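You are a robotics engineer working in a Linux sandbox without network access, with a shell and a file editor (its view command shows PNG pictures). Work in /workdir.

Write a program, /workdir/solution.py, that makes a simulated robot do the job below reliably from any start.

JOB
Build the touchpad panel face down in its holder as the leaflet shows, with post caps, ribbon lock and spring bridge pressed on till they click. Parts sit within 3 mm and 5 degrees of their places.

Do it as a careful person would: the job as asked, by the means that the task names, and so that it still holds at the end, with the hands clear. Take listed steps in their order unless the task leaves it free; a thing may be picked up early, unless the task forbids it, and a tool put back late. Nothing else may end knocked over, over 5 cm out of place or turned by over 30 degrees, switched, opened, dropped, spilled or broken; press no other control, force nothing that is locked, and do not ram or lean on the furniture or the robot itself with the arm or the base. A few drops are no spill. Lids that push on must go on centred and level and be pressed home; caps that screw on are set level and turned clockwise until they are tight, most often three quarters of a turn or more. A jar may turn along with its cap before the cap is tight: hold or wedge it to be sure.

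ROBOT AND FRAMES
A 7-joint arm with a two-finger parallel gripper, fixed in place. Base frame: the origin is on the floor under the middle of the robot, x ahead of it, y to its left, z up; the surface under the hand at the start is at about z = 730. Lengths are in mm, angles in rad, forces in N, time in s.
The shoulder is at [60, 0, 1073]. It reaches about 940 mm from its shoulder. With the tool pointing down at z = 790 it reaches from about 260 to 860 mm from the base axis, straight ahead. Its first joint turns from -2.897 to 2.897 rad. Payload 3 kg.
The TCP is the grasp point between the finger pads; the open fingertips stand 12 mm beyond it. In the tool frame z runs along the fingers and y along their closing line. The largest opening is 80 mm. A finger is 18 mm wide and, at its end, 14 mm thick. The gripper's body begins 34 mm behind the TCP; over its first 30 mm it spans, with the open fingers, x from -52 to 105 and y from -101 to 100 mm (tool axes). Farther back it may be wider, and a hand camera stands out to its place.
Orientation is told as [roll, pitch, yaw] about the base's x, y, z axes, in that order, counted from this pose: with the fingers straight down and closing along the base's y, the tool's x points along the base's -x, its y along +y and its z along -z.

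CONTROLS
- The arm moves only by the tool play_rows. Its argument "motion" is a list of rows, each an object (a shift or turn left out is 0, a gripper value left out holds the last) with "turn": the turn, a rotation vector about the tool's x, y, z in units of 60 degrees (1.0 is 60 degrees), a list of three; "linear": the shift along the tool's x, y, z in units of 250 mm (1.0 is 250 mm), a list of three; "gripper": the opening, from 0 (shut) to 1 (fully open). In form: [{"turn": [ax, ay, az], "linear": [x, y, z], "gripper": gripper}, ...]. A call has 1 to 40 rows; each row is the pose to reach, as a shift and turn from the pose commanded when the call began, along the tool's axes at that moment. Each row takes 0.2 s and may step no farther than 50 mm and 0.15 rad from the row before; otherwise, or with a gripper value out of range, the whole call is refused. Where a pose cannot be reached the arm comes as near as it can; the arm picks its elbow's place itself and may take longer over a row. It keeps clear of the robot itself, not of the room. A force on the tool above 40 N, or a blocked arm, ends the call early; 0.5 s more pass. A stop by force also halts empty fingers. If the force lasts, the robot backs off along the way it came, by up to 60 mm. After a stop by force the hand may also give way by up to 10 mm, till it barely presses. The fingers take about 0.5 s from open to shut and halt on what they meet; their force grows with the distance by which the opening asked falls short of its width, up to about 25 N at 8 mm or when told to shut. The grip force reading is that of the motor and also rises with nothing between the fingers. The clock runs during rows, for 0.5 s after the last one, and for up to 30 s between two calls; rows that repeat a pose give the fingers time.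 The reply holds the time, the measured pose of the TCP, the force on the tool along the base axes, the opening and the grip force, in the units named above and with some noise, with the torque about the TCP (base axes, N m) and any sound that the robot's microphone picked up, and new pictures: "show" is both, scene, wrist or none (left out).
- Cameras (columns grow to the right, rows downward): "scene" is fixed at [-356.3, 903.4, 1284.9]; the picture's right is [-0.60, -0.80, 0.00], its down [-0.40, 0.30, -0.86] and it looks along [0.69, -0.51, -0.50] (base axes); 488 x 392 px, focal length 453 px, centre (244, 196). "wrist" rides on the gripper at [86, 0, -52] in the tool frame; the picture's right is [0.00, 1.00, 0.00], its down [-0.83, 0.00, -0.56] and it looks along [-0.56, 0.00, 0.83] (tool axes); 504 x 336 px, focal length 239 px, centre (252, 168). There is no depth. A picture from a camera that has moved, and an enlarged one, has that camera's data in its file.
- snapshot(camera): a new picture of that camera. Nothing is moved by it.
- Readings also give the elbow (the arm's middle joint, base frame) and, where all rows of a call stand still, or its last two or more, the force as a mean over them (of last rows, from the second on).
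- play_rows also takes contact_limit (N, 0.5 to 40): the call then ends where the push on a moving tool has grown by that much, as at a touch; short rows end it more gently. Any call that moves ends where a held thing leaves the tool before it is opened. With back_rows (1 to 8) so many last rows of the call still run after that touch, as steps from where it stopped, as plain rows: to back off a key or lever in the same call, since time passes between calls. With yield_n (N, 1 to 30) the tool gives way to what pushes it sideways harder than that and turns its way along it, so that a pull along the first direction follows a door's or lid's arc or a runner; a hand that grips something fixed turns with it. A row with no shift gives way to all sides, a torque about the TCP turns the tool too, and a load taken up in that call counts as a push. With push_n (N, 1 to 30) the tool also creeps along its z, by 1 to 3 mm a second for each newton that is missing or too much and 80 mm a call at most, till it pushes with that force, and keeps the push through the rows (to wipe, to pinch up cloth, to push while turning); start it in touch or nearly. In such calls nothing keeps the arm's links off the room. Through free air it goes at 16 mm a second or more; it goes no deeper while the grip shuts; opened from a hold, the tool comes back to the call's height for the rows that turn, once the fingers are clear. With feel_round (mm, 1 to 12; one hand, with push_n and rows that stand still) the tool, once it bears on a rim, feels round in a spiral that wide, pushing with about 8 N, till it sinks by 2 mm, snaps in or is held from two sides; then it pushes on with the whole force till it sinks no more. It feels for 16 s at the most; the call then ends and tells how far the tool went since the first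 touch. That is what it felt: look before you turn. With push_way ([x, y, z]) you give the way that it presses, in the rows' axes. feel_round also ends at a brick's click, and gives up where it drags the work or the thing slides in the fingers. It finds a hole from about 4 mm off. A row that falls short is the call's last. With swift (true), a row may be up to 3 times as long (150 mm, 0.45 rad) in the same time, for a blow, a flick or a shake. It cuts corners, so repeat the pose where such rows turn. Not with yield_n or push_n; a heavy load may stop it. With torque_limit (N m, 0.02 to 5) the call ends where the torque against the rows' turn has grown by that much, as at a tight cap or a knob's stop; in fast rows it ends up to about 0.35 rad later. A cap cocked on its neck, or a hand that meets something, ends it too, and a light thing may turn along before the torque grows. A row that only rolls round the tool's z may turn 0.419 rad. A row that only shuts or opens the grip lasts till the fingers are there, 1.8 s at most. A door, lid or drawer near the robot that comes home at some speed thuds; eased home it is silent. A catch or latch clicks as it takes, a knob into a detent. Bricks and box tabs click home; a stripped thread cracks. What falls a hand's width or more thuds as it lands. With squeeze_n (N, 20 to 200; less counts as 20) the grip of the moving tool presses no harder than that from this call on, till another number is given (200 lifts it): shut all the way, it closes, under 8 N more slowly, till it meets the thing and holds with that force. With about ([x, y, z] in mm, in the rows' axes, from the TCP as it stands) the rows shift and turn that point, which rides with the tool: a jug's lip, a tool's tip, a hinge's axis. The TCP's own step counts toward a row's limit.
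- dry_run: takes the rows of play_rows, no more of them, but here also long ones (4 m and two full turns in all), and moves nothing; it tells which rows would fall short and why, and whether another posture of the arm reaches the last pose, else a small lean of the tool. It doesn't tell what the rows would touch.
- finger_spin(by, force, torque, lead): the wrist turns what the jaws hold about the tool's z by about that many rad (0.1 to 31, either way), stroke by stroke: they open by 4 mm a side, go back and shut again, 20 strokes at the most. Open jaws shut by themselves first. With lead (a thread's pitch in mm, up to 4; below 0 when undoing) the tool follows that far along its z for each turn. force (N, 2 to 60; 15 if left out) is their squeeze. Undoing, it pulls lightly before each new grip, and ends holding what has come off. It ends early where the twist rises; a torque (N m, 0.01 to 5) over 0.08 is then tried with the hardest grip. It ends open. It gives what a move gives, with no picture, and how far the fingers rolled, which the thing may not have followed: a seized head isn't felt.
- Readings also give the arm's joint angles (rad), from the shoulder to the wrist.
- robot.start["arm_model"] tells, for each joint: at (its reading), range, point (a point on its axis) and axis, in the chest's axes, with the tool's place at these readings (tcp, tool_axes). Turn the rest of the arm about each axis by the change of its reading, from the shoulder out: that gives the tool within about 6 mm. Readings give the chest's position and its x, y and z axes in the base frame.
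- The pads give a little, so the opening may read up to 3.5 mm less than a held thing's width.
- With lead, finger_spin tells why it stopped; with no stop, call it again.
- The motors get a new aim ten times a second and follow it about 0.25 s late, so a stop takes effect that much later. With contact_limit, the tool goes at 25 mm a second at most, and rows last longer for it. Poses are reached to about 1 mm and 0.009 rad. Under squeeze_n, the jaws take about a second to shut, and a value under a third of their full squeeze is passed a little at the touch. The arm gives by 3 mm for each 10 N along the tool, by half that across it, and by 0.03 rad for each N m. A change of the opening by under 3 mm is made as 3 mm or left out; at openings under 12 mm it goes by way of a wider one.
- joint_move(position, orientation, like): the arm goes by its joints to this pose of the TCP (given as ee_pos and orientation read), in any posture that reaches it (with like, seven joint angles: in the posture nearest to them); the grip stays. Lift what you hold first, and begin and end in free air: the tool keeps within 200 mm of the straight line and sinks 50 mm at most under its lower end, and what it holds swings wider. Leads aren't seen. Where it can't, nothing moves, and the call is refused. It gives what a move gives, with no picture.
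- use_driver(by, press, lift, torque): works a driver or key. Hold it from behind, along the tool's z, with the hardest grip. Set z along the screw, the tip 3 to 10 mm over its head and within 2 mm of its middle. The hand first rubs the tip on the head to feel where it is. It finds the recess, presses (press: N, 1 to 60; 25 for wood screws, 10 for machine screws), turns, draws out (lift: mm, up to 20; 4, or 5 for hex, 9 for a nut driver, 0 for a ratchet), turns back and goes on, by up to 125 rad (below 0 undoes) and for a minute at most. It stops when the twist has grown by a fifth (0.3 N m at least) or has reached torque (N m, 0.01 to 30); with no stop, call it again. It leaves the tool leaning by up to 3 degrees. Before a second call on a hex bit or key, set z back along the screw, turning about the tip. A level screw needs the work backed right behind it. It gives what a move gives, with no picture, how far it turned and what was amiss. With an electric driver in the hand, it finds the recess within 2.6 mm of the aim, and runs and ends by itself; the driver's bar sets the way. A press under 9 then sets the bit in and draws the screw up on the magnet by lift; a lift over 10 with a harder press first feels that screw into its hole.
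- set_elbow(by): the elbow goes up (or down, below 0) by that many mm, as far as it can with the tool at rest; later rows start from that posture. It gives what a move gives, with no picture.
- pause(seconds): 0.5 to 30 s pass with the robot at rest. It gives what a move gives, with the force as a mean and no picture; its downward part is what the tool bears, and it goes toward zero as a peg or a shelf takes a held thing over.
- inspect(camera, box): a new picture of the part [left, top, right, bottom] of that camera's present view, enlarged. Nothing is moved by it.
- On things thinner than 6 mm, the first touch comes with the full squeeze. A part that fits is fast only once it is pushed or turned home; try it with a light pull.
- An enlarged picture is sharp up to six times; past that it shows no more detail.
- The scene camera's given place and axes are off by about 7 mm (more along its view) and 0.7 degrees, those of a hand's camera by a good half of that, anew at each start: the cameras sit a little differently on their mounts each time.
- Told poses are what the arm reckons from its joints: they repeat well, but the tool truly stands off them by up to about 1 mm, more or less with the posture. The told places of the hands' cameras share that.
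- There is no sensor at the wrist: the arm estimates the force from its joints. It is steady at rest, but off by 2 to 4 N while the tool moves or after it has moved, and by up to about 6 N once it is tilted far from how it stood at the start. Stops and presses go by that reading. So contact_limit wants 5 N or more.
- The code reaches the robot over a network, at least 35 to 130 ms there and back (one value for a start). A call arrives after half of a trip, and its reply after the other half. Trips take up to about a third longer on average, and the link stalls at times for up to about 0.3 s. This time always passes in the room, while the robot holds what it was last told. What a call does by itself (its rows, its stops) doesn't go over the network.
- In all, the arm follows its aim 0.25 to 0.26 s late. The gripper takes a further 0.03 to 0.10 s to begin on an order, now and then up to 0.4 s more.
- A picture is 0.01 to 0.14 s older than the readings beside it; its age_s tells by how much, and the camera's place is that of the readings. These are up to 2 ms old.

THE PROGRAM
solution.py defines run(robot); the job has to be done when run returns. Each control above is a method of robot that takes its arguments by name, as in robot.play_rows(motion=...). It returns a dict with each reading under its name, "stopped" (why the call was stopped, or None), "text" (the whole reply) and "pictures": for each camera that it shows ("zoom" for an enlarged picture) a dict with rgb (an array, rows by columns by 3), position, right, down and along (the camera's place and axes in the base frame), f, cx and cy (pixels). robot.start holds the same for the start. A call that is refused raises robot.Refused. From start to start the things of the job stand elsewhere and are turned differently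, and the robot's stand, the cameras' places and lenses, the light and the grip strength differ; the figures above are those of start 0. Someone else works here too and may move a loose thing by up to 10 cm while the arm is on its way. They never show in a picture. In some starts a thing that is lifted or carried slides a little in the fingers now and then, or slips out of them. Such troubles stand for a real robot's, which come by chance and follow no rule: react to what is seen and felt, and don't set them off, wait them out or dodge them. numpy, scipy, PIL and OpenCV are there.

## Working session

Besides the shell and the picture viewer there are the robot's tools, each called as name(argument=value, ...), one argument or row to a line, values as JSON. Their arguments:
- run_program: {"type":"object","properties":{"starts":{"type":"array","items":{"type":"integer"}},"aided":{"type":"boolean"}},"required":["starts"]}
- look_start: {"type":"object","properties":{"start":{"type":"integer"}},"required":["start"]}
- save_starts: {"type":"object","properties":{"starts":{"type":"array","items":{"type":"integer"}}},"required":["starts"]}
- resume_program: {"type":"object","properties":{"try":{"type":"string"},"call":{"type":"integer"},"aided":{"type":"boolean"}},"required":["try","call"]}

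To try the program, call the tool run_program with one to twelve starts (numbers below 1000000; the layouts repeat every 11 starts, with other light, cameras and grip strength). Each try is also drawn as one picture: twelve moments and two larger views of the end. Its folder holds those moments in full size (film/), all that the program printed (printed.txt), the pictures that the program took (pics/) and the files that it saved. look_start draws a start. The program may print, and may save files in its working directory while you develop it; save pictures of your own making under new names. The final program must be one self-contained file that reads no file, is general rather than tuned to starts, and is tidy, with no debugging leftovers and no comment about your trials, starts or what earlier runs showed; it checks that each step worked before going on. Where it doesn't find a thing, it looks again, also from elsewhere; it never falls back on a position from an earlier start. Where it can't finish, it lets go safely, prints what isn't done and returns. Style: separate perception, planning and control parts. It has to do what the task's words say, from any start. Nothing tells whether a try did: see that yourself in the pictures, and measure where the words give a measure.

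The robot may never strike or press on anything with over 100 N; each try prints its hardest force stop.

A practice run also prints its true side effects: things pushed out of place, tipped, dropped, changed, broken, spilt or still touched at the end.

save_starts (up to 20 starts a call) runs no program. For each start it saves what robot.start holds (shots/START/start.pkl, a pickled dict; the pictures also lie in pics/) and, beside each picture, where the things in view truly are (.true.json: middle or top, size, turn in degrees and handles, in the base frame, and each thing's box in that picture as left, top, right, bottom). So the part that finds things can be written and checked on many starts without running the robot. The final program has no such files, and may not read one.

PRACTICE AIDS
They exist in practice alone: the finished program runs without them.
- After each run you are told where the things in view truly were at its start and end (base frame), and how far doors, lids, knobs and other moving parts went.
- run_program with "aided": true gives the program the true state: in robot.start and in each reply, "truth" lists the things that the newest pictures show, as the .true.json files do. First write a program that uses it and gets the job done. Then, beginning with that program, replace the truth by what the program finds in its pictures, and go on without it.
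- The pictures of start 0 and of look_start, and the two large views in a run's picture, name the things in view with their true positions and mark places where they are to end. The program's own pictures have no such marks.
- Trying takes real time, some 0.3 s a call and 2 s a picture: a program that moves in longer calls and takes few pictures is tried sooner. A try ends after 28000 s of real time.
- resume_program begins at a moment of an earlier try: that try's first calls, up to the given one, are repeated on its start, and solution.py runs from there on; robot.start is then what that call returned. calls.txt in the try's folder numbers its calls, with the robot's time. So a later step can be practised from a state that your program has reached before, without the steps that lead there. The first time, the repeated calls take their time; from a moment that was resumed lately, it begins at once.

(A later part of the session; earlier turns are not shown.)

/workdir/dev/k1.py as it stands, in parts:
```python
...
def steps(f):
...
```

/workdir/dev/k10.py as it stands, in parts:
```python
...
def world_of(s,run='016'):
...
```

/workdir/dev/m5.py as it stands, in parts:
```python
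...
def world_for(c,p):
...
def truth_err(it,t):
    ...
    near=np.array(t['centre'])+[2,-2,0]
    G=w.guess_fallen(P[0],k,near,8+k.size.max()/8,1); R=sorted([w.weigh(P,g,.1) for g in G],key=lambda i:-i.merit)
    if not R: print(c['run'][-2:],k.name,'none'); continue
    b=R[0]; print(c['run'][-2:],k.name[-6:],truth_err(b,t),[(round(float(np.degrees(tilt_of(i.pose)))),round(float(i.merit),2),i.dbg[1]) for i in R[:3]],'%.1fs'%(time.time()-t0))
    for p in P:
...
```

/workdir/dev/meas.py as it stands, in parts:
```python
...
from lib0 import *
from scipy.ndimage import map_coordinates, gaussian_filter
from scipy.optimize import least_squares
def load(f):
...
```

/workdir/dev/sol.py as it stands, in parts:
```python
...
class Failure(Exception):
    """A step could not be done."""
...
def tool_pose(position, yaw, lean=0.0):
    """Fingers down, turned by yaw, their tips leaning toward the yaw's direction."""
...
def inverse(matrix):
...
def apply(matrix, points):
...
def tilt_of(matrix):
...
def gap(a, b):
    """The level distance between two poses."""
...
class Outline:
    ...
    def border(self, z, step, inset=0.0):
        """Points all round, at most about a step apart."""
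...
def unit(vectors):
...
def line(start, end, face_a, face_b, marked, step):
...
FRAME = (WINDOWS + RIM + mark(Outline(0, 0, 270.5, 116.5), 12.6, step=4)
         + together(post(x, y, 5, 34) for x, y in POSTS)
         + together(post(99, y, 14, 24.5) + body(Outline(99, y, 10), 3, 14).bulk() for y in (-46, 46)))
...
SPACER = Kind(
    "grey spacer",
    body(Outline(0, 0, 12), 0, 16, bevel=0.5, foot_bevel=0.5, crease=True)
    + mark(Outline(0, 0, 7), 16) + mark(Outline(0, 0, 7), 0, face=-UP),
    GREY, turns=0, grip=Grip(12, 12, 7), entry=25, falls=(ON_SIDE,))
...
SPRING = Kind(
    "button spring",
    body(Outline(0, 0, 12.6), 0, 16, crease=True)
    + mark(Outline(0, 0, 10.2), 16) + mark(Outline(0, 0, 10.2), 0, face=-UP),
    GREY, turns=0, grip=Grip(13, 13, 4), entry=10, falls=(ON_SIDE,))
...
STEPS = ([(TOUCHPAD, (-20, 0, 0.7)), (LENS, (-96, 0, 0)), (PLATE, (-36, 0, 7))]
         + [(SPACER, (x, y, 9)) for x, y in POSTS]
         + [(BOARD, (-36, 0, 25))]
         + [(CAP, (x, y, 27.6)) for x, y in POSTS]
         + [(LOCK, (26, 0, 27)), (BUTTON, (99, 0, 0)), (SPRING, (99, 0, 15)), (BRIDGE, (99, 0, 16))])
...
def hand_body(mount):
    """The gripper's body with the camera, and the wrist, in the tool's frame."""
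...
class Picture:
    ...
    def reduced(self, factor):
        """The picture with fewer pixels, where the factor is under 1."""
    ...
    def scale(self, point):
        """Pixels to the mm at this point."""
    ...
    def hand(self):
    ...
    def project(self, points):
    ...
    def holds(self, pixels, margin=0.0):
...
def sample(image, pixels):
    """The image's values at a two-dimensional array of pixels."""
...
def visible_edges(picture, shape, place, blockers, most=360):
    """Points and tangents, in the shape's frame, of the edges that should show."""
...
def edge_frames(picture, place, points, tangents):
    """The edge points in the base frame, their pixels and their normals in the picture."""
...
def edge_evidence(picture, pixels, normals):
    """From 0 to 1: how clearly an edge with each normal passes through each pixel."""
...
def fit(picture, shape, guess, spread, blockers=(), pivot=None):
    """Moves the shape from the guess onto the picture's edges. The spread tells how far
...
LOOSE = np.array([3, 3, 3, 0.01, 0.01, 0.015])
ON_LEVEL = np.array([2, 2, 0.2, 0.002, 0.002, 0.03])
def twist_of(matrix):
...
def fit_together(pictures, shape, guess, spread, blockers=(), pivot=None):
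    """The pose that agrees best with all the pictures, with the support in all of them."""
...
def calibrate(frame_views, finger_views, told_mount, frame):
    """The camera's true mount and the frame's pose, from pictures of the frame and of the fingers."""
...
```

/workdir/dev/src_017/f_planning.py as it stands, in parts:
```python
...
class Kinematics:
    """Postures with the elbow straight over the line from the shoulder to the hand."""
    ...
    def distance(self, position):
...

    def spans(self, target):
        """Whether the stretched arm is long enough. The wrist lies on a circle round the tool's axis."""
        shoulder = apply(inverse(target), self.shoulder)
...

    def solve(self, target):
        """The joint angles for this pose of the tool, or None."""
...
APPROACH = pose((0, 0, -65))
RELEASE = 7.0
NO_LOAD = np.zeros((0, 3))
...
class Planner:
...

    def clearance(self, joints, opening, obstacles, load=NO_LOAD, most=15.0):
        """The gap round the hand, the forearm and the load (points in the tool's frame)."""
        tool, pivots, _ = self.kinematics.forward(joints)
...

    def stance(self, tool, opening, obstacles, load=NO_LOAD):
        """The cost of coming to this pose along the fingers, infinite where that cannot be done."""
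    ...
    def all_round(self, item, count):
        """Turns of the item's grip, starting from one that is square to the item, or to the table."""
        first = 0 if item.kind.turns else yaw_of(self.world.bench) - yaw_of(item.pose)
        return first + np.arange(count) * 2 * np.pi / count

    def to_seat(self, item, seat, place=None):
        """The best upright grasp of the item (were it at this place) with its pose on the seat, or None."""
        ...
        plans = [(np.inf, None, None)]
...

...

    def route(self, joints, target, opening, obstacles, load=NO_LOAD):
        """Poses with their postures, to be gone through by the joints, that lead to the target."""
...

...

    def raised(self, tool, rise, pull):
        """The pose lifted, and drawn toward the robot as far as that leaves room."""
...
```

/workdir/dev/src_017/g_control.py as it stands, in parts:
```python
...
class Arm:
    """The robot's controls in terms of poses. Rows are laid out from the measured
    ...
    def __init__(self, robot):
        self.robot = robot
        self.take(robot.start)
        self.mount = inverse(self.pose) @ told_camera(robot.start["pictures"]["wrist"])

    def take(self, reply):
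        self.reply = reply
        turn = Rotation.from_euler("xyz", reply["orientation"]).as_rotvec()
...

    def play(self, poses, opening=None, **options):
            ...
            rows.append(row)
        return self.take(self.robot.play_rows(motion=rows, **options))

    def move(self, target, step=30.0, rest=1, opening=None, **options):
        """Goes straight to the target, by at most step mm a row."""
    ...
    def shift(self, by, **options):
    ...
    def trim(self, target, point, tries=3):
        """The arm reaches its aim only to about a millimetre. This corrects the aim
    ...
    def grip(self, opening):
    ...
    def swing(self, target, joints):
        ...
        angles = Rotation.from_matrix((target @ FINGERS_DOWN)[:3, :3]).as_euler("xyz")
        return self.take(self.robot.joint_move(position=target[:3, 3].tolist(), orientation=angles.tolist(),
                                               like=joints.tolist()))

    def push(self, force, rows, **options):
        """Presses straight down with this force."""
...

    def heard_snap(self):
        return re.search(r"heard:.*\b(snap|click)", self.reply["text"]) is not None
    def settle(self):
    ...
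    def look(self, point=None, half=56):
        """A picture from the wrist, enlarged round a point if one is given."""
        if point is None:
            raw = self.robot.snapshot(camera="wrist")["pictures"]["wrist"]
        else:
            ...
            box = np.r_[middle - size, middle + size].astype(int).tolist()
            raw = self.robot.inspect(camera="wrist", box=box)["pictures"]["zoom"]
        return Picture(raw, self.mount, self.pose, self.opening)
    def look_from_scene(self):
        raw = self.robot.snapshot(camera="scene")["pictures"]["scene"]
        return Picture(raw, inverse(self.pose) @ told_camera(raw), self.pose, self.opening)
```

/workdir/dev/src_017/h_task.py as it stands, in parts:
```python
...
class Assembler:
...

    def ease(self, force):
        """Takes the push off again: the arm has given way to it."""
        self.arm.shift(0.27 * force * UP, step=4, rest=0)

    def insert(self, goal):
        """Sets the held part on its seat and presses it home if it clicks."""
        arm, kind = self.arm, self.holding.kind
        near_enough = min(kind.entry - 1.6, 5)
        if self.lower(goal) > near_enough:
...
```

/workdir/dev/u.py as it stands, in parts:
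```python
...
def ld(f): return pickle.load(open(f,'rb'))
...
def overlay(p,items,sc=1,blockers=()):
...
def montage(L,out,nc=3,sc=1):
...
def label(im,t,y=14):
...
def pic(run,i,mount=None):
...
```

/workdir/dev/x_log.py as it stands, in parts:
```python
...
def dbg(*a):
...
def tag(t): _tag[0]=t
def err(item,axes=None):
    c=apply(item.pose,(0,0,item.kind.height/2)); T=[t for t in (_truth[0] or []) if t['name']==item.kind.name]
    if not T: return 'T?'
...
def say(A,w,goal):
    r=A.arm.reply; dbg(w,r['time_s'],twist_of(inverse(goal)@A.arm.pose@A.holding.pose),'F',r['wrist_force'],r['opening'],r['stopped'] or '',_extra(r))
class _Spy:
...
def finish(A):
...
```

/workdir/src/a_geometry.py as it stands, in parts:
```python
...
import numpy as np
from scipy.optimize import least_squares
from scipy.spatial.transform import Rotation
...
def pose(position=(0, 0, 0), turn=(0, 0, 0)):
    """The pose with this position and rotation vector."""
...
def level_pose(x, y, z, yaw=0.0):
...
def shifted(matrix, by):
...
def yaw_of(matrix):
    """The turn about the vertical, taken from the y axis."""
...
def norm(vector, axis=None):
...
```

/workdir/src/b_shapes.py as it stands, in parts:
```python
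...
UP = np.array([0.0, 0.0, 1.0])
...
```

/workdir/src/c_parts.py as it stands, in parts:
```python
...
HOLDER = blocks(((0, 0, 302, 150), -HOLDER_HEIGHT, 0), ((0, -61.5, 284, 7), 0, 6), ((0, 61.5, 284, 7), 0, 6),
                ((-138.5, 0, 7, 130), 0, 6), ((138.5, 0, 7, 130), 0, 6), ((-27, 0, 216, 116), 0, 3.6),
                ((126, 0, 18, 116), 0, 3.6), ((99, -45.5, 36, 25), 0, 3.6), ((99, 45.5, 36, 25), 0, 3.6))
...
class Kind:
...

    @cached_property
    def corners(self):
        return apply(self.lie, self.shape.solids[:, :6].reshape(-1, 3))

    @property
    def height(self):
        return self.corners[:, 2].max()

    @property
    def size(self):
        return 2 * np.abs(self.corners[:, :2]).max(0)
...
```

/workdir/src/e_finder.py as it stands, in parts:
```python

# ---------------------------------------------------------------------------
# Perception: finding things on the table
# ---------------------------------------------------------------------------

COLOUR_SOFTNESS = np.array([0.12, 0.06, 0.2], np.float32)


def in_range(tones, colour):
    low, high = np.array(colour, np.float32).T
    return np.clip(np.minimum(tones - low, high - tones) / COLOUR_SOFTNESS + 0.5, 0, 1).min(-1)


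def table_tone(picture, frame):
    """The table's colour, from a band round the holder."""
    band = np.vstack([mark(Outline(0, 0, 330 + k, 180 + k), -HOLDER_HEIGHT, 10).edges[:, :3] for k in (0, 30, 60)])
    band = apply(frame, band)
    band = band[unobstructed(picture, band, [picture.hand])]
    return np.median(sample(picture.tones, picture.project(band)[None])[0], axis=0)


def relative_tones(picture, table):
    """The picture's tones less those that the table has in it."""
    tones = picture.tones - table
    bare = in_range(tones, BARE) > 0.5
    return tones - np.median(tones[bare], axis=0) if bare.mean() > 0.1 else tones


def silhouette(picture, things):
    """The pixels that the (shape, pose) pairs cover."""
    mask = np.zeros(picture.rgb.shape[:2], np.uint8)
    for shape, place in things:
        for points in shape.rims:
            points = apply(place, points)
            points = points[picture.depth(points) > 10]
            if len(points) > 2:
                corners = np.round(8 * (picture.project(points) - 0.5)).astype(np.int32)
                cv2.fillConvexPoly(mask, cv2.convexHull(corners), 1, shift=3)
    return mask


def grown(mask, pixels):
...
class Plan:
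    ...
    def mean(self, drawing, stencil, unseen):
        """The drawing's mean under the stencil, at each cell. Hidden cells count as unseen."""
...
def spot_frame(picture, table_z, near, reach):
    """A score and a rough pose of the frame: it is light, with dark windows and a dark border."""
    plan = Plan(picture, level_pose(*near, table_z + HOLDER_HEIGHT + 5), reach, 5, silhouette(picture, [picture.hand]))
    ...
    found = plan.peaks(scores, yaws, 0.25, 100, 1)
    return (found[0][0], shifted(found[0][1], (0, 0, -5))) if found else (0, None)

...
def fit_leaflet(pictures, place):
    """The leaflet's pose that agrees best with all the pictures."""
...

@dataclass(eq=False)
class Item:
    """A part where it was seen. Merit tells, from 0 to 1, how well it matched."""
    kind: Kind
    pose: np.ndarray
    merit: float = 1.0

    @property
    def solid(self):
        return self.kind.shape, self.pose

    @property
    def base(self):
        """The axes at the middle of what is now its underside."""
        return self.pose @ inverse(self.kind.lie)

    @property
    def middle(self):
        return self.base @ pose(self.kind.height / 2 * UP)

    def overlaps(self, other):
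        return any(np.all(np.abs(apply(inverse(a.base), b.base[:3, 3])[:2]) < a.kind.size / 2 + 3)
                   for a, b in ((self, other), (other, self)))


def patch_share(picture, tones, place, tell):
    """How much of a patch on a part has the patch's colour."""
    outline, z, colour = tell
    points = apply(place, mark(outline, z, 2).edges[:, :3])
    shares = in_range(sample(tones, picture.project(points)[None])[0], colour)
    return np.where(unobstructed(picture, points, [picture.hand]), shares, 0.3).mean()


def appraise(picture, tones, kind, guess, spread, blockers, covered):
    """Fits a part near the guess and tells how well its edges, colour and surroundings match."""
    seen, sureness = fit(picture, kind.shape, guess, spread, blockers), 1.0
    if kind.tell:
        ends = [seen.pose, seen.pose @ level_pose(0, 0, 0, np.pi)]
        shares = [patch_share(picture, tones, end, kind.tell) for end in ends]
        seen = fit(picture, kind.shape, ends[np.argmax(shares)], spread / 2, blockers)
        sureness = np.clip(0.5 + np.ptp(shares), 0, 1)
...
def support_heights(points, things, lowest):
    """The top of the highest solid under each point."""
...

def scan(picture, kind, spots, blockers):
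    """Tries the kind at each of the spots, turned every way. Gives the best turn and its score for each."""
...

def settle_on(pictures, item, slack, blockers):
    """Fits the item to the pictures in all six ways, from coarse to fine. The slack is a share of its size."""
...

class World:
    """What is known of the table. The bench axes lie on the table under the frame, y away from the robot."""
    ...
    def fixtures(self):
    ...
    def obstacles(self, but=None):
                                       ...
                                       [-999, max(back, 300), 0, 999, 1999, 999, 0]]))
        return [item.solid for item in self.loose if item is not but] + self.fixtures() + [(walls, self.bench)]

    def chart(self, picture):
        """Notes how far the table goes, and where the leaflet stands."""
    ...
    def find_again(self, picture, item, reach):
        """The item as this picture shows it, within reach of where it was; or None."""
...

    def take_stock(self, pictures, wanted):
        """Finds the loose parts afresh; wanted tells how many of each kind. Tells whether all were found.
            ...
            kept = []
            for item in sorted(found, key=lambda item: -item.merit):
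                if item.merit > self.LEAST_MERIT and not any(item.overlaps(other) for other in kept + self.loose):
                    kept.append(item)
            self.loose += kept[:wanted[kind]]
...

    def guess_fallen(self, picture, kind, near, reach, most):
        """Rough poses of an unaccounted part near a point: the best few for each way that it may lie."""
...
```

View /workdir/view/a.png

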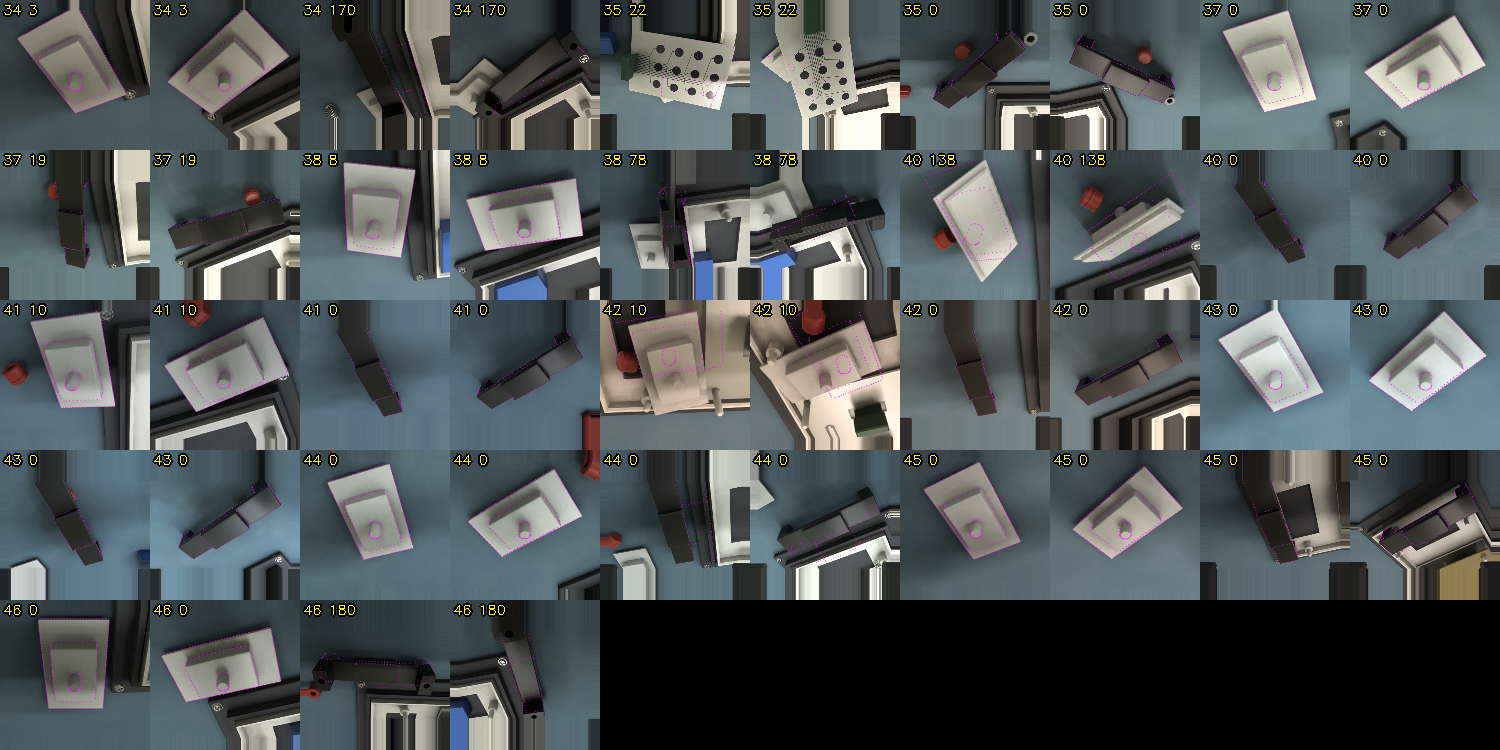

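```bash
cd /workdir; python3 - <<'E'
f='src/e_finder.py'
s=open(f).read(); a=s.index('def scan(picture'); b=s.index('class World:')
s=s[:a]+'''def attitudes(kind):
    """Turns to try for a kind: all round, and for the larger ones also aslant."""
    yaws = np.linspace(0, 2 * np.pi / kind.turns, 48 // kind.turns, endpoint=False) if kind.turns else [0]
    slants = [(0, 0, 0)] + ([(x, y, 0) for x, y in product((-0.25, 0, 0.25), repeat=2) if x or y] if kind.span > 20 else [])
    return [level_pose(0, 0, 0, yaw) @ pose(turn=slant) @ pose(-kind.height / 2 * UP) @ kind.lie
            for yaw in yaws for slant in slants]


def scan(picture, kind, middles):
    """Tries the kind with its middle at each of the points. Gives the best attitude and its score for each."""
    tried, centre = attitudes(kind), middles.mean(0)
    scores = np.zeros((len(tried), len(middles)))
    for row, attitude in zip(scores, tried):
        place = shifted(attitude, centre)
        edges = visible_edges(picture, kind.shape, place, (), 70)
        if len(edges[0]) > 10:
            points, _, normals = edge_frames(picture, place, *edges)
            row[:] = edge_evidence(picture, picture.project(middles[:, None] + (points - centre)), normals).mean(1)
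    return [tried[k] for k in scores.argmax(0)], scores.max(0)


def home_in(pictures, item, spread, blockers):
    """Fits the item to the pictures, from coarse to fine."""
    for pixels, share in ((35, 1.0), (50, 1.0), (90, 0.6), (200, 0.3)):
        views = [picture.reduced(pixels / item.kind.span / picture.scale(item.pose[:3, 3])) for picture in pictures]
        seen = fit_together(views, item.kind.shape, item.pose, share * spread, blockers, item.middle)
        item = Item(item.kind, seen.pose)
    return seen


'''+s[b:]
a=s.index('    def guess_fallen')
s=s[:a]+'''    def level_under(self, points):
        return support_heights(points, [(HOLDER, self.frame)] + [item.solid for item in self.built], self.table_z)

    def guess_fallen(self, picture, kind, near, reach, most):
        """Rough poses of an unaccounted part near a point: the best few for each way that it may lie."""
        picture = picture.reduced(32 / kind.span / picture.scale(near))
        step = 1.3 / picture.scale(near)
        spots = near + np.array(list(product(*[np.arange(-reach, reach + step, step)] * 2, [0])))
        spots[:, 2] = self.level_under(spots)
        known = [item.solid for item in self.loose + self.built if item.kind.colour == kind.colour] + [picture.hand]
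        key = in_range(relative_tones(picture, self.table), kind.colour) * (1 - silhouette(picture, known))
        pixels = picture.project(spots + kind.height / 2 * UP)
        colour = map_coordinates(cv2.blur(key, (11, 11)), pixels.T[::-1], order=1)
        kept = np.argsort(-colour)[:min((colour > 0.25).sum(), 20000)]
        guesses = []
        for lying in kind.lies if len(kept) else ():
            middles = spots[kept] + lying.height / 2 * UP
            turns, scores = scan(picture, lying, middles)
            scores *= np.sqrt(colour[kept])
            for _ in range(most):
                best = scores.argmax()
                if scores[best] > 0.1:
                    guesses.append(Item(lying, shifted(turns[best], middles[best]), scores[best]))
                scores[norm(middles - middles[best], 1) < kind.span / 4] = 0
        return guesses

    def weigh(self, pictures, guess):
        """The best fit that the guess leads to, with either end first, lying level or aslant."""
        kind, items = guess.kind, []
        blockers = self.fixtures() + [item.solid for item in self.loose]
        slack, turn = 0.08 * kind.span, 0.12 if kind.turns else 1e-4
        for end in (0, np.pi) if kind.turns == 1 else (0,):
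            aslant = guess.base @ level_pose(0, 0, 0, end)
            level = level_pose(*guess.middle[:2, 3], self.level_under(guess.middle[None, :3, 3])[0], yaw_of(aslant))
            for base, spread, odds in ((level, (slack, slack, 0.3, 0.005, 0.005, turn), 1.0),
                                       (aslant, (slack, slack, slack + 2, 0.15, 0.15, turn), 0.85)):
                seen = home_in(pictures, Item(kind, base @ kind.lie), np.array(spread), blockers)
                colour = np.mean([self.colour_share(picture, Item(kind, seen.pose)) for picture in pictures])
                shown = seen.count / (seen.count + 12 * len(pictures))
                items.append(Item(kind, seen.pose, odds * seen.support * shown * np.sqrt(colour)))
                items[-1].dbg = round(float(seen.support), 2), seen.count, round(float(colour), 2), odds  #DBG
        return max(items, key=lambda item: item.merit)

    def colour_share(self, picture, item):
        inside = silhouette(picture, [item.solid]) > silhouette(picture, [picture.hand])
        return in_range(relative_tones(picture, self.table)[inside], item.kind.colour).mean() if inside.any() else 0.0
'''
open(f,'w').write(s)
def sub(f,a,b,n=1):
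    s=open(f).read(); assert s.count(a)>=1,(f,a); open(f,'w').write(s.replace(a,b,n))
sub('src/a_geometry.py','from scipy.optimize','from scipy.ndimage import map_coordinates\nfrom scipy.optimize')
sub('src/c_parts.py','''    @cached_property
    def lies(self):''','''    @property
    def span(self):
        return np.sqrt(self.size.prod())

    @cached_property
    def lies(self):''')
sub('src/e_finder.py','''def relative_tones(picture, table):
    """The picture's tones less those that the table has in it."""''','''@lru_cache(maxsize=16)
def relative_tones(picture, table):
    """The picture's tones less those that the table has in it."""''')
sub('src/e_finder.py','return np.median(sample(picture.tones, picture.project(band)[None])[0], axis=0)','return tuple(np.median(sample(picture.tones, picture.project(band)[None])[0], axis=0))')
sub('dev/m5.py','G=w.guess_fallen(P[0],k,near,8+k.size.max()/8,1); R=sorted([w.weigh(P,g,.1) for g in G],key=lambda i:-i.merit)','G=w.guess_fallen(P[0],k,near,8+k.size.max()/8,2); R=sorted([w.weigh(P,g) for g in G],key=lambda i:-i.merit)')
sub('dev/m5.py','''round(float(i.merit),2),i.dbg[1]) for i in R[:3]]''','''round(float(i.merit),2)) for i in R[:3]],b.dbg''')
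E
cd dev; python3 m5.py "lock|spring$|spacer|lens|door|bridge|touch" > /tmp/o1.txt & python3 m5.py cap > /tmp/o2.txt; wait; cat /tmp/o1.txt; awk '{ if ($4*$4+$5*$5+$6*$6>2) print }' /tmp/o2.txt
```

```text
34 n lock -0.4 -0.2 0.2 tilt 180/180 [(180, 0.82), (180, 0.81), (0, 0.67)] (0.95, 316, 0.86, 1.0) 8.5s
34 button -0.1 0.6 0.1 tilt 3/3 [(3, 0.66), (0, 0.58)] (0.85, 382, 0.93, 0.85) 2.5s
34 spring -0.4 0.5 -0.8 tilt 90/90 [(90, 0.43), (90, 0.36), (4, 0.29)] (0.59, 190, 0.66, 1.0) 3.5s
34 bridge 7.6 11.0 -5.0 tilt 4/170 [(4, 0.3), (4, 0.29)] (0.39, 292, 0.71, 1.0) 2.1s
35 uchpad 11.7 19.4 -6.5 tilt 16/22 [(16, 0.18), (21, 0.17)] (0.3, 409, 0.59, 0.85) 3.3s
35 y lens 0.2 -0.1 -1.6 tilt 0/0 [(0, 0.78), (0, 0.78), (164, 0.42)] (0.97, 283, 0.77, 1.0) 6.8s
35 n lock -0.7 -0.5 -0.8 tilt 165/166 [(165, 0.54), (165, 0.52), (14, 0.48)] (0.97, 316, 0.49, 0.85) 6.4s
35 bridge -1.0 -0.5 -1.2 tilt 0/0 [(0, 0.69), (0, 0.69)] (0.88, 310, 0.71, 1.0) 2.3s
37 n lock 0.2 0.1 -0.0 tilt 112/112 [(112, 0.73), (18, 0.37), (155, 0.3)] (0.97, 306, 0.93, 0.85) 6.5s
37 button 0.5 0.0 0.1 tilt 0/0 [(0, 0.74), (0, 0.72)] (0.85, 392, 0.86, 1.0) 2.3s
37 spring -0.3 -0.8 -0.2 tilt 0/0 [(0, 0.6), (0, 0.6), (89, 0.34)] (0.77, 190, 0.77, 1.0) 3.4s
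37 bridge 0.5 0.3 -1.2 tilt 19/19 [(19, 0.68), (18, 0.25)] (0.9, 265, 0.94, 0.85) 2.3s
38 n lock -0.4 -0.8 -1.5 tilt 0/0 [(0, 0.71), (0, 0.68), (179, 0.39)] (0.84, 187, 0.89, 1.0) 6.7s
38 button -0.2 -0.3 -1.2 tilt 8/8 [(8, 0.54), (9, 0.44)] (0.74, 393, 0.81, 0.85) 2.1s
38 spring -1.2 -0.8 -1.4 tilt 0/0 [(0, 0.61), (0, 0.59), (90, 0.47)] (0.73, 191, 0.89, 1.0) 3.1s
38 bridge 9.6 9.4 11.7 tilt 10/78 [(10, 0.31), (1, 0.27)] (0.5, 278, 0.61, 0.85) 2.0s
40 n lock -1.1 -0.0 -1.1 tilt 0/0 [(0, 0.73), (0, 0.7), (180, 0.45)] (0.82, 239, 0.96, 1.0) 7.3s
40 button -9.4 2.1 22.1 tilt 31/138 [(31, 0.25), (0, 0.24)] (0.38, 351, 0.68, 0.85) 2.0s
40 spring -0.6 -0.9 -1.1 tilt 0/0 [(0, 0.61), (0, 0.61), (90, 0.37)] (0.82, 190, 0.7, 1.0) 3.3s
40 bridge -0.6 0.2 -1.2 tilt 0/0 [(0, 0.71), (0, 0.69)] (0.81, 285, 0.91, 1.0) 2.3s
41 n lock -0.6 0.2 -0.1 tilt 180/180 [(180, 0.71), (177, 0.58), (1, 0.5)] (0.95, 243, 0.67, 1.0) 7.1s
41 button 0.0 0.0 -0.0 tilt 10/10 [(10, 0.62), (0, 0.35)] (0.83, 393, 0.86, 0.85) 2.1s
41 spring -0.4 0.4 -0.2 tilt 90/90 [(90, 0.59), (9, 0.38), (0, 0.32)] (0.75, 182, 0.8, 1.0) 3.0s
41 bridge -0.2 0.5 0.3 tilt 0/0 [(0, 0.72), (0, 0.71)] (0.83, 276, 0.87, 1.0) 2.2s
42 spacer 0.1 -0.4 -0.4 tilt 0/0 [(0, 0.69), (0, 0.69), (90, 0.23)] (0.85, 224, 0.81, 1.0) 3.3s
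42 spacer -0.3 -0.4 -0.5 tilt 90/90 [(90, 0.68), (90, 0.35), (0, 0.24)] (0.82, 176, 0.89, 1.0) 3.5s
42 spacer -0.4 -0.6 -0.4 tilt 0/0 [(0, 0.72), (0, 0.71), (90, 0.41)] (0.88, 224, 0.8, 1.0) 3.5s
42 spacer 0.3 -0.9 -0.3 tilt 0/0 [(0, 0.7), (0, 0.7), (90, 0.34)] (0.85, 224, 0.84, 1.0) 3.4s
42 n lock 0.0 -0.2 -0.9 tilt 1/0 [(1, 0.76), (1, 0.76), (180, 0.49)] (0.99, 264, 0.97, 0.85) 7.1s
42 button -0.0 0.5 0.0 tilt 10/10 [(10, 0.51), (18, 0.28)] (0.79, 380, 0.65, 0.85) 1.8s
42 spring -0.2 -0.4 -0.5 tilt 0/0 [(0, 0.6), (0, 0.59), (90, 0.39)] (0.76, 191, 0.78, 1.0) 3.2s
42 bridge -0.2 -0.2 -0.6 tilt 0/0 [(0, 0.66), (0, 0.66)] (0.82, 278, 0.78, 1.0) 2.3s
43 n lock -0.1 0.4 -0.2 tilt 0/0 [(0, 0.77), (0, 0.76), (180, 0.47)] (0.86, 264, 0.96, 1.0) 7.9s
43 button -0.3 0.1 0.1 tilt 0/0 [(0, 0.72), (0, 0.71)] (0.82, 390, 0.88, 1.0) 2.2s
43 spring 0.0 0.2 -0.5 tilt 0/0 [(0, 0.66), (0, 0.65), (90, 0.4)] (0.84, 190, 0.79, 1.0) 3.5s
43 bridge -0.2 -0.2 -0.3 tilt 0/0 [(0, 0.74), (0, 0.56)] (0.85, 275, 0.89, 1.0) 2.3s
44 n lock -1.0 -0.9 -0.7 tilt 24/23 [(24, 0.68), (23, 0.67), (160, 0.47)] (0.9, 249, 0.95, 0.85) 7.2s
44 button 0.1 0.2 -0.8 tilt 0/0 [(0, 0.69), (0, 0.69)] (0.79, 392, 0.87, 1.0) 2.4s
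44 spring -0.6 -0.4 -1.4 tilt 0/0 [(0, 0.65), (0, 0.65), (89, 0.35)] (0.85, 160, 0.78, 1.0) 3.2s
44 bridge -1.0 -0.8 -1.2 tilt 0/0 [(0, 0.66), (10, 0.3)] (0.84, 279, 0.73, 1.0) 2.1s
45 n lock -0.1 -0.4 -1.4 tilt 0/0 [(0, 0.82), (0, 0.81), (180, 0.53)] (0.91, 264, 0.97, 1.0) 8.6s
45 button -0.6 0.7 -0.8 tilt 0/0 [(0, 0.74), (0, 0.71)] (0.85, 393, 0.86, 1.0) 2.2s
45 spring -0.9 -0.4 -1.2 tilt 0/0 [(0, 0.62), (0, 0.62), (90, 0.46)] (0.81, 190, 0.75, 1.0) 3.4s
45 bridge -1.3 -0.2 -1.3 tilt 0/0 [(0, 0.66), (1, 0.47)] (0.92, 271, 0.85, 0.85) 2.4s
46 n lock 0.5 0.3 -1.0 tilt 1/0 [(1, 0.78), (0, 0.76), (180, 0.46)] (0.91, 188, 0.92, 1.0) 7.0s
46 button 1.2 -0.1 0.2 tilt 0/0 [(0, 0.61), (0, 0.61)] (0.77, 393, 0.72, 1.0) 2.3s
46 bridge 1.8 13.5 -7.0 tilt 18/180 [(18, 0.33), (25, 0.32)] (0.54, 278, 0.63, 0.85) 2.4s
38 st cap -0.5 -1.4 -1.2 tilt 0/0 [(0, 0.77), (0, 0.76), (90, 0.46)] (0.92, 179, 0.89, 1.0) 4.3s
38 st cap -0.0 -0.6 -1.3 tilt 90/90 [(90, 0.62), (0, 0.38), (90, 0.38)] (0.77, 180, 0.84, 1.0) 4.3s
38 st cap -0.6 -0.5 -1.3 tilt 90/90 [(90, 0.61), (91, 0.55), (0, 0.35)] (0.76, 178, 0.84, 1.0) 4.4s
40 st cap -1.1 0.2 -1.4 tilt 90/90 [(90, 0.66), (90, 0.66), (0, 0.39)] (0.79, 165, 0.91, 1.0) 4.0s
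40 st cap -0.7 0.2 -1.4 tilt 90/90 [(90, 0.61), (3, 0.35), (7, 0.33)] (0.8, 146, 0.79, 1.0) 4.1s
41 st cap 0.6 0.3 -1.3 tilt 0/90 [(0, 0.27), (180, 0.24), (89, 0.21)] (0.49, 102, 0.45, 1.0) 3.8s
42 st cap -0.2 0.9 -1.3 tilt 174/72 [(174, 0.38), (90, 0.37), (0, 0.35)] (0.54, 168, 0.89, 0.85) 4.0s
44 st cap -0.2 -0.9 -1.2 tilt 90/90 [(90, 0.68), (0, 0.47), (0, 0.45)] (0.83, 155, 0.9, 1.0) 4.2s
44 st cap -0.7 -0.8 -1.0 tilt 0/0 [(0, 0.78), (0, 0.78), (90, 0.46)] (0.93, 178, 0.91, 1.0) 4.5s
45 st cap -0.1 -0.2 -1.9 tilt 180/180 [(180, 0.59), (179, 0.51), (8, 0.42)] (0.89, 179, 0.57, 1.0) 4.1s
45 st cap 0.0 0.5 -2.0 tilt 90/90 [(90, 0.61), (0, 0.3), (180, 0.27)] (0.8, 157, 0.78, 1.0) 4.1s
46 st cap 0.0 -0.9 -2.7 tilt 173/90 [(173, 0.29), (6, 0.26), (90, 0.25)] (0.64, 99, 0.44, 0.85) 3.9s
```

```bash
cd /workdir/dev; cat > m6.py <<'E'
from m5 import *
L=[]
for c in cases:
    if not re.search(sys.argv[1],c['name']): continue
    p=pic(c['run'],c['far']); w=world_for(c,p); k=KN[c['name']]; t=c['t']; t0=time.time()
    near=np.r_[c['from'][:2],w.table_z]
    G=w.guess_fallen(p,k,near,70,3); R=sorted([w.weigh([p],g) for g in G],key=lambda i:-i.merit)
    if not R: print(c['run'][-2:],k.name,'none'); continue
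    b=R[0]; print(c['run'][-2:],k.name[-6:],truth_err(b,t),[(round(float(np.degrees(tilt_of(i.pose)))),round(float(i.merit),2)) for i in R[:3]],b.dbg,'%.1fs'%(time.time()-t0))
    u=p.project(np.array(t['centre'])); h=200; L.append(label(cv2.getRectSubPix(overlay(p,[b.solid],2),(2*h,2*h),tuple(map(float,2*u))),f"{c['run'][-2:]} {t['tilt']}"))
montage(L[:3],'a.png',3)
E
python3 m6.py "touch|plate|board"
```

```text
35 uchpad -0.8 -0.5 -1.4 tilt 21/22 [(21, 0.69), (0, 0.52), (22, 0.5)] (0.93, 207, 0.84, 0.85) 4.0s
35  plate -1.5 -0.4 -0.3 tilt 14/14 [(14, 0.78), (18, 0.43), (0, 0.38)] (1.0, 332, 0.89, 0.85) 3.7s
35  board -1.3 -0.4 -0.8 tilt 9/9 [(9, 0.66), (9, 0.66), (25, 0.45)] (0.93, 325, 0.74, 0.85) 4.3s
```

View /workdir/view/a.png

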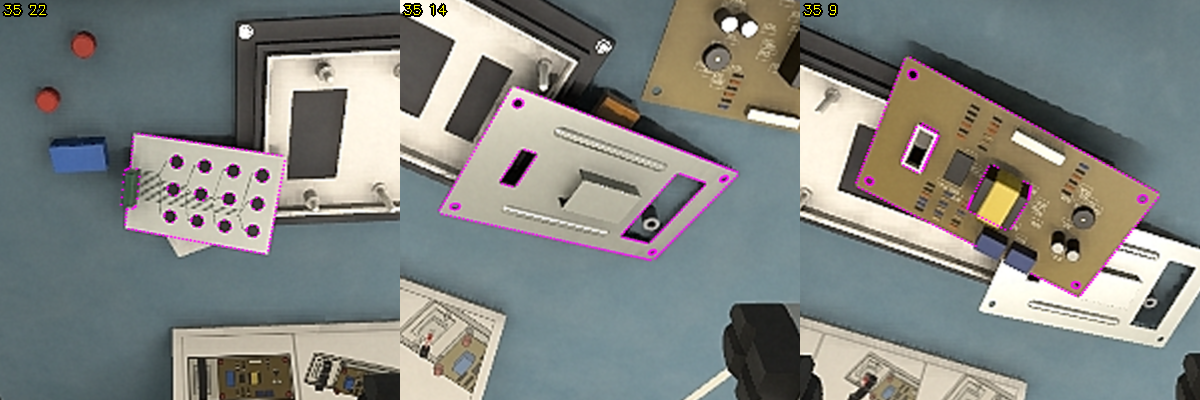

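```bash
cd /workdir; python3 - <<'E'
def sub(f,a,b,n=1):
    s=open(f).read(); assert s.count(a)>=1,(f,a); open(f,'w').write(s.replace(a,b,n))
def between(f,a,b,new):
    s=open(f).read(); i=s.index(a); j=s.index(b,i) if b else len(s); open(f,'w').write(s[:i]+new+s[j:])
f='src/f_planning.py'
between(f,'@dataclass\nclass Grasp','    def clearance(','''@dataclass
class Grasp:
    """The tool's pose in a part's frame, the part's pose in the tool's frame once the
    fingers have shut, the width between them then, and the opening to come with."""
    tool: np.ndarray
    held: np.ndarray
    width: float
    opening: float


def squared(kind, turn):
    """The turn that shutting the fingers brings a grasp to, with the width and length of what they hold there."""
    if not kind.turns:
        return turn, kind.grip.width, kind.grip.length
    quarters = round(turn / (np.pi / 2))
    return (quarters * np.pi / 2, *np.roll([kind.grip.width, kind.grip.length], quarters))


def grasp_on(kind, turn=0.0, lean=0.0, offset=0.0, roll=0.0, short=0.0, rise=0.0):
    """The kind's grip, turned about the vertical and leaning about the closing line. It may come offset along
    that line and rolled out of it (shutting takes out both), short of the middle by a share, and higher up."""
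    def tool(turn, roll):
        pads = inverse(kind.lie) @ level_pose(kind.grip.x, 0, tips + 6, kind.grip.turn + np.pi / 2 + turn)
        leaning = tool_pose((-np.sign(lean) * short * min(length, 30), 0, 0), 0, lean)
        return pads @ leaning @ pose(turn=(roll, 0, 0)) @ pose((0, 0, -6))

    square, width, length = squared(kind, turn)
    cos, sin = np.cos(turn - square), abs(np.sin(turn - square))
    opening = min(width * cos + length * sin, (width + 18 * sin) / cos) + 2 * abs(offset) + (10 if offset else 14)
    tips = max(kind.grip.tips + rise, 1 + abs(roll) * (opening / 2 + 7) + roll * offset)
    return Grasp(tool(turn, roll) @ pose((0, offset, 0)), inverse(tool(square, 0)), width, opening)


def crookedness(kind, turn, lean, offset, roll, short, rise):
    """How far a grasp is from the plain one; infinite where the part would spin out of it."""
    square, width, length = squared(kind, turn)
    skew = abs(turn - square)
    if skew > 0.5 * np.arctan2(length, width):
        return np.inf
    return (2 * abs(lean) + abs(offset) / 20 + 8 * abs(roll) + 4 * short + rise / 3
            + 2 * skew * (1 + kind.size.max() / 60) + (width != kind.grip.width))


class Planner:
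    """Chooses grasps and routes that the arm reaches and that keep it clear of all that is known."""

    def __init__(self, kinematics, world, mount):
        self.kinematics, self.world, self.mount = kinematics, world, mount
        self.hand = hand_body(mount).skin

''')
sub(f,'yaw_of(self.world.bench) - yaw_of(item.pose)','yaw_of(self.world.bench) - yaw_of(item.base)')
between(f,'    def to_seat(','    def route(','''    def to_seat(self, item, seat):
        """The best upright grasp of the item, with its pose on the seat; or None."""
        kind, obstacles = item.kind, self.world.obstacles(but=item)
        grasps = [grasp_on(kind, turn) for turn in self.all_round(item, 2 if kind.turns else 24)]
        options = sorted(((self.stance(item.pose @ grasp.tool, grasp.opening, obstacles), grasp) for grasp in grasps),
                         key=lambda option: option[0])
        plans = [(np.inf, None, None)]
        for cost, grasp in options[:2 if kind.turns else 1]:
            ends = {0: np.arange(4) * np.pi / 2 - yaw_of(grasp.tool), 1: [0], 2: [0, np.pi]}[kind.turns]
            for goal in (seat @ level_pose(0, 0, 0, end) for end in ends if cost < np.inf):
                release = self.stance(goal @ grasp.tool, grasp.width + RELEASE, obstacles)
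                plans.append((cost + 2 * release, grasp, goal))
        cost, grasp, goal = min(plans, key=lambda plan: plan[0])
        return (grasp, goal) if cost < np.inf else None

    def any_grasp(self, item):
        """The least crooked grasp of an item that cannot be taken upright, or None."""
        kind, obstacles = item.kind, self.world.obstacles(but=item)
        choices = product(self.all_round(item, 48), np.arange(-8, 9) * 0.1, np.arange(-4, 5) * 6,
                          np.arange(-3, 4) * 0.06, (0, 0.25), (0, 3))
        least, best = 12.0, None
        for penalty, choice in sorted((crookedness(kind, *choice), choice) for choice in choices)[:40000]:
            if penalty + 0.6 > least:
                break
            grasp = grasp_on(kind, *choice)
            if grasp.opening <= 80:
                between = np.linspace((0, -grasp.opening / 2, 9), (0, grasp.opening / 2, 9), 12)
                cost = penalty + self.stance(item.pose @ grasp.tool, grasp.opening, obstacles, between)
                if cost < least:
                    least, best = cost, grasp
                    best.dbg = np.round(choice, 2).tolist(), round(float(cost), 1)  #DBG
        return best

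    def tipping(self, item):
        """For a fallen item on the table: a grasp that leans one way, and the pose to let go of it in, with the
        hand leaning the other way. From there it drops over toward upright. None where there is no room."""
        kind, obstacles = item.kind, self.world.obstacles(but=item)
        plans = [(1.05, None, None)]
        for turn in self.all_round(item, 2 if kind.turns else 8):
            grasps = [grasp_on(kind, turn, lean) for lean in np.arange(-15, 16) * 0.05]
            grasps = [grasp for grasp in grasps if self.stance(item.pose @ grasp.tool, grasp.opening, obstacles) < 8]
            for first, last in product(grasps[:1] + grasps[-1:], repeat=2):
                tipped = item.pose @ last.tool @ first.held
                tipped = shifted(tipped, (self.world.table_z - apply(tipped, kind.shape.skin)[:, 2].min()) * UP)
                plans.append((tilt_of(item.pose) - tilt_of(tipped), first, tipped))
        _, grasp, tipped = max(plans, key=lambda plan: plan[0])
        return None if grasp is None else (grasp, tipped)

    def resting_place(self, item, grasp, seat):
        """A free place near the item where it can be set down from this grasp, and from where it can
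        go to the seat or, if it has fallen over, be stood up. None where there is no such place."""
        kind, bench, obstacles = item.kind, self.world.bench, self.world.obstacles(but=item)
        grid = apply(bench, [(x, y, 0) for x in range(-400, 401, 20) for y in range(-160, 161, 20)])
        for position in sorted(grid, key=lambda position: norm(position - item.pose[:3, 3])):
            if self.kinematics.distance(position) > 770:
                continue
            swing = self.kinematics.bearing(position) - self.kinematics.bearing(item.pose[:3, 3])
            for turn in (0, -0.6, 0.6, -1.2, 1.2) if kind.turns else (0,):
                moved = Item(kind, level_pose(*position, yaw_of(item.base) + swing + turn) @ kind.lie, was=item)
                rims = apply(moved.pose, np.vstack(kind.shape.rims))
                if (apply(inverse(bench), rims)[:, 1].min() > self.world.seen_low[1] + 20
                        and min(distance(rims, *thing) for thing in obstacles) > (45 if kind.upright else 12)
                        and self.stance(moved.pose @ inverse(grasp.held), grasp.opening, obstacles) < 3
                        and (self.tipping(moved) if kind.upright else self.to_seat(moved, seat))):
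                    return moved.pose
        return None

    def viewpoints(self, point, height):
        """Poses, with the fingers about this high over the point, that give a free view of it from different sides."""
        obstacles = self.world.obstacles()
        for turn in (0.7, -0.7, 2.1, -2.1, 0, np.pi):
            aimed = tool_pose(point + height * UP, self.kinematics.bearing(point) + turn) @ pose((0.67 * height - 51, 0, 0))
            for tool in (self.raised(aimed, rise, pull) for rise, pull in ((0, 0), (30, 60), (60, 140))):
                camera, joints = tool @ self.mount, self.kinematics.solve(tool)
                way = unit(camera[:3, 3] - point)
                sight = np.linspace(point + 14 * way, camera[:3, 3], 50)
                if (joints is not None and way @ camera[:3, 2] < -0.9 and self.clearance(joints, 80, obstacles) > 10
                        and min(distance(sight, *thing) for thing in obstacles) > 0):
                    yield tool
                    break

''')
f='src/e_finder.py'
sub(f,'''    """A part where it was seen. Merit tells, from 0 to 1, how well it matched."""
    kind: Kind
    pose: np.ndarray
    merit: float = 1.0
''','''    """A part where it was seen. Merit tells, from 0 to 1, how well it matched.
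    An item that is only thought of at this place names the one that it was."""
    kind: Kind
    pose: np.ndarray
    merit: float = 1.0
    was: "Item" = None
''')
sub(f,'''        return [item.solid for item in self.loose if item is not but] + self.fixtures() + [(walls, self.bench)]''',
'''        others = [item.solid for item in self.loose if but is None or item not in (but, but.was)]
        return others + self.fixtures() + [(walls, self.bench)]''')
sub(f,'''    def take_stock(self, pictures, wanted):''','''    def take_stock(self, pictures, wanted, reachable):''')
sub(f,'''            for item in sorted(found, key=lambda item: -item.merit):
                if item.merit > self.LEAST_MERIT and not any(item.overlaps(other) for other in kept + self.loose):
''','''            for item in sorted(found, key=lambda item: 0.2 * (gap(item.pose, self.frame) / 600) ** 2 - item.merit):
                if (item.merit > self.LEAST_MERIT and reachable(item.pose[:3, 3])
                        and not any(item.overlaps(other) for other in kept + self.loose)):
''')
sub(f,'''    def level_under(''','''    def is_on_table(self, item):
        return tilt_of(item.base) < 0.06 and abs(item.base[2, 3] - self.table_z) < 2.5

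    def level_under(''')
sub('src/f_planning.py','''    def spans(self, target):''','''    def may_reach(self, position):
        return self.distance(position) < 900

    def spans(self, target):''')

f='src/g_control.py'
sub(f,'''        self.robot = robot
        self.take(robot.start)''','''        self.robot = robot
        self.clicks = 0
        self.note(robot.start)''')
sub(f,'''    def take(self, reply):
        self.reply = reply''','''    def call(self, control, **arguments):
        try:
            return getattr(self.robot, control)(**arguments)
        except self.robot.Refused as refusal:
            raise Failure(f"{control} was refused: {refusal}") from refusal

    def note(self, reply):
        self.reply = reply
        self.clicks += re.search(r"heard:.*\\b(snap|click)", reply["text"]) is not None''')
sub(f,'self.take(self.robot.play_rows(motion=rows, **options))','self.note(self.call("play_rows", motion=rows, **options))')
sub(f,'''self.take(self.robot.joint_move(position=target[:3, 3].tolist(), orientation=angles.tolist(),
                                               like=joints.tolist()))''','''self.note(self.call("joint_move", position=target[:3, 3].tolist(), orientation=angles.tolist(),
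                                   like=joints.tolist()))''')
between(f,'    def heard_snap','    def settle','''    def ease(self, force):
        """Takes a push off again: the arm has given way to it."""
        self.shift(0.27 * force * UP, step=4, rest=0)

    def draw_back(self, by, **options):
        self.move(self.pose @ pose((0, 0, -by)), step=12, **options)

''')
sub(f,'self.robot.snapshot(camera="wrist")','self.call("snapshot", camera="wrist")')
sub(f,'self.robot.snapshot(camera="scene")','self.call("snapshot", camera="scene")')
sub(f,'self.robot.inspect(camera="wrist", box=box)','self.call("inspect", camera="wrist", box=box)')
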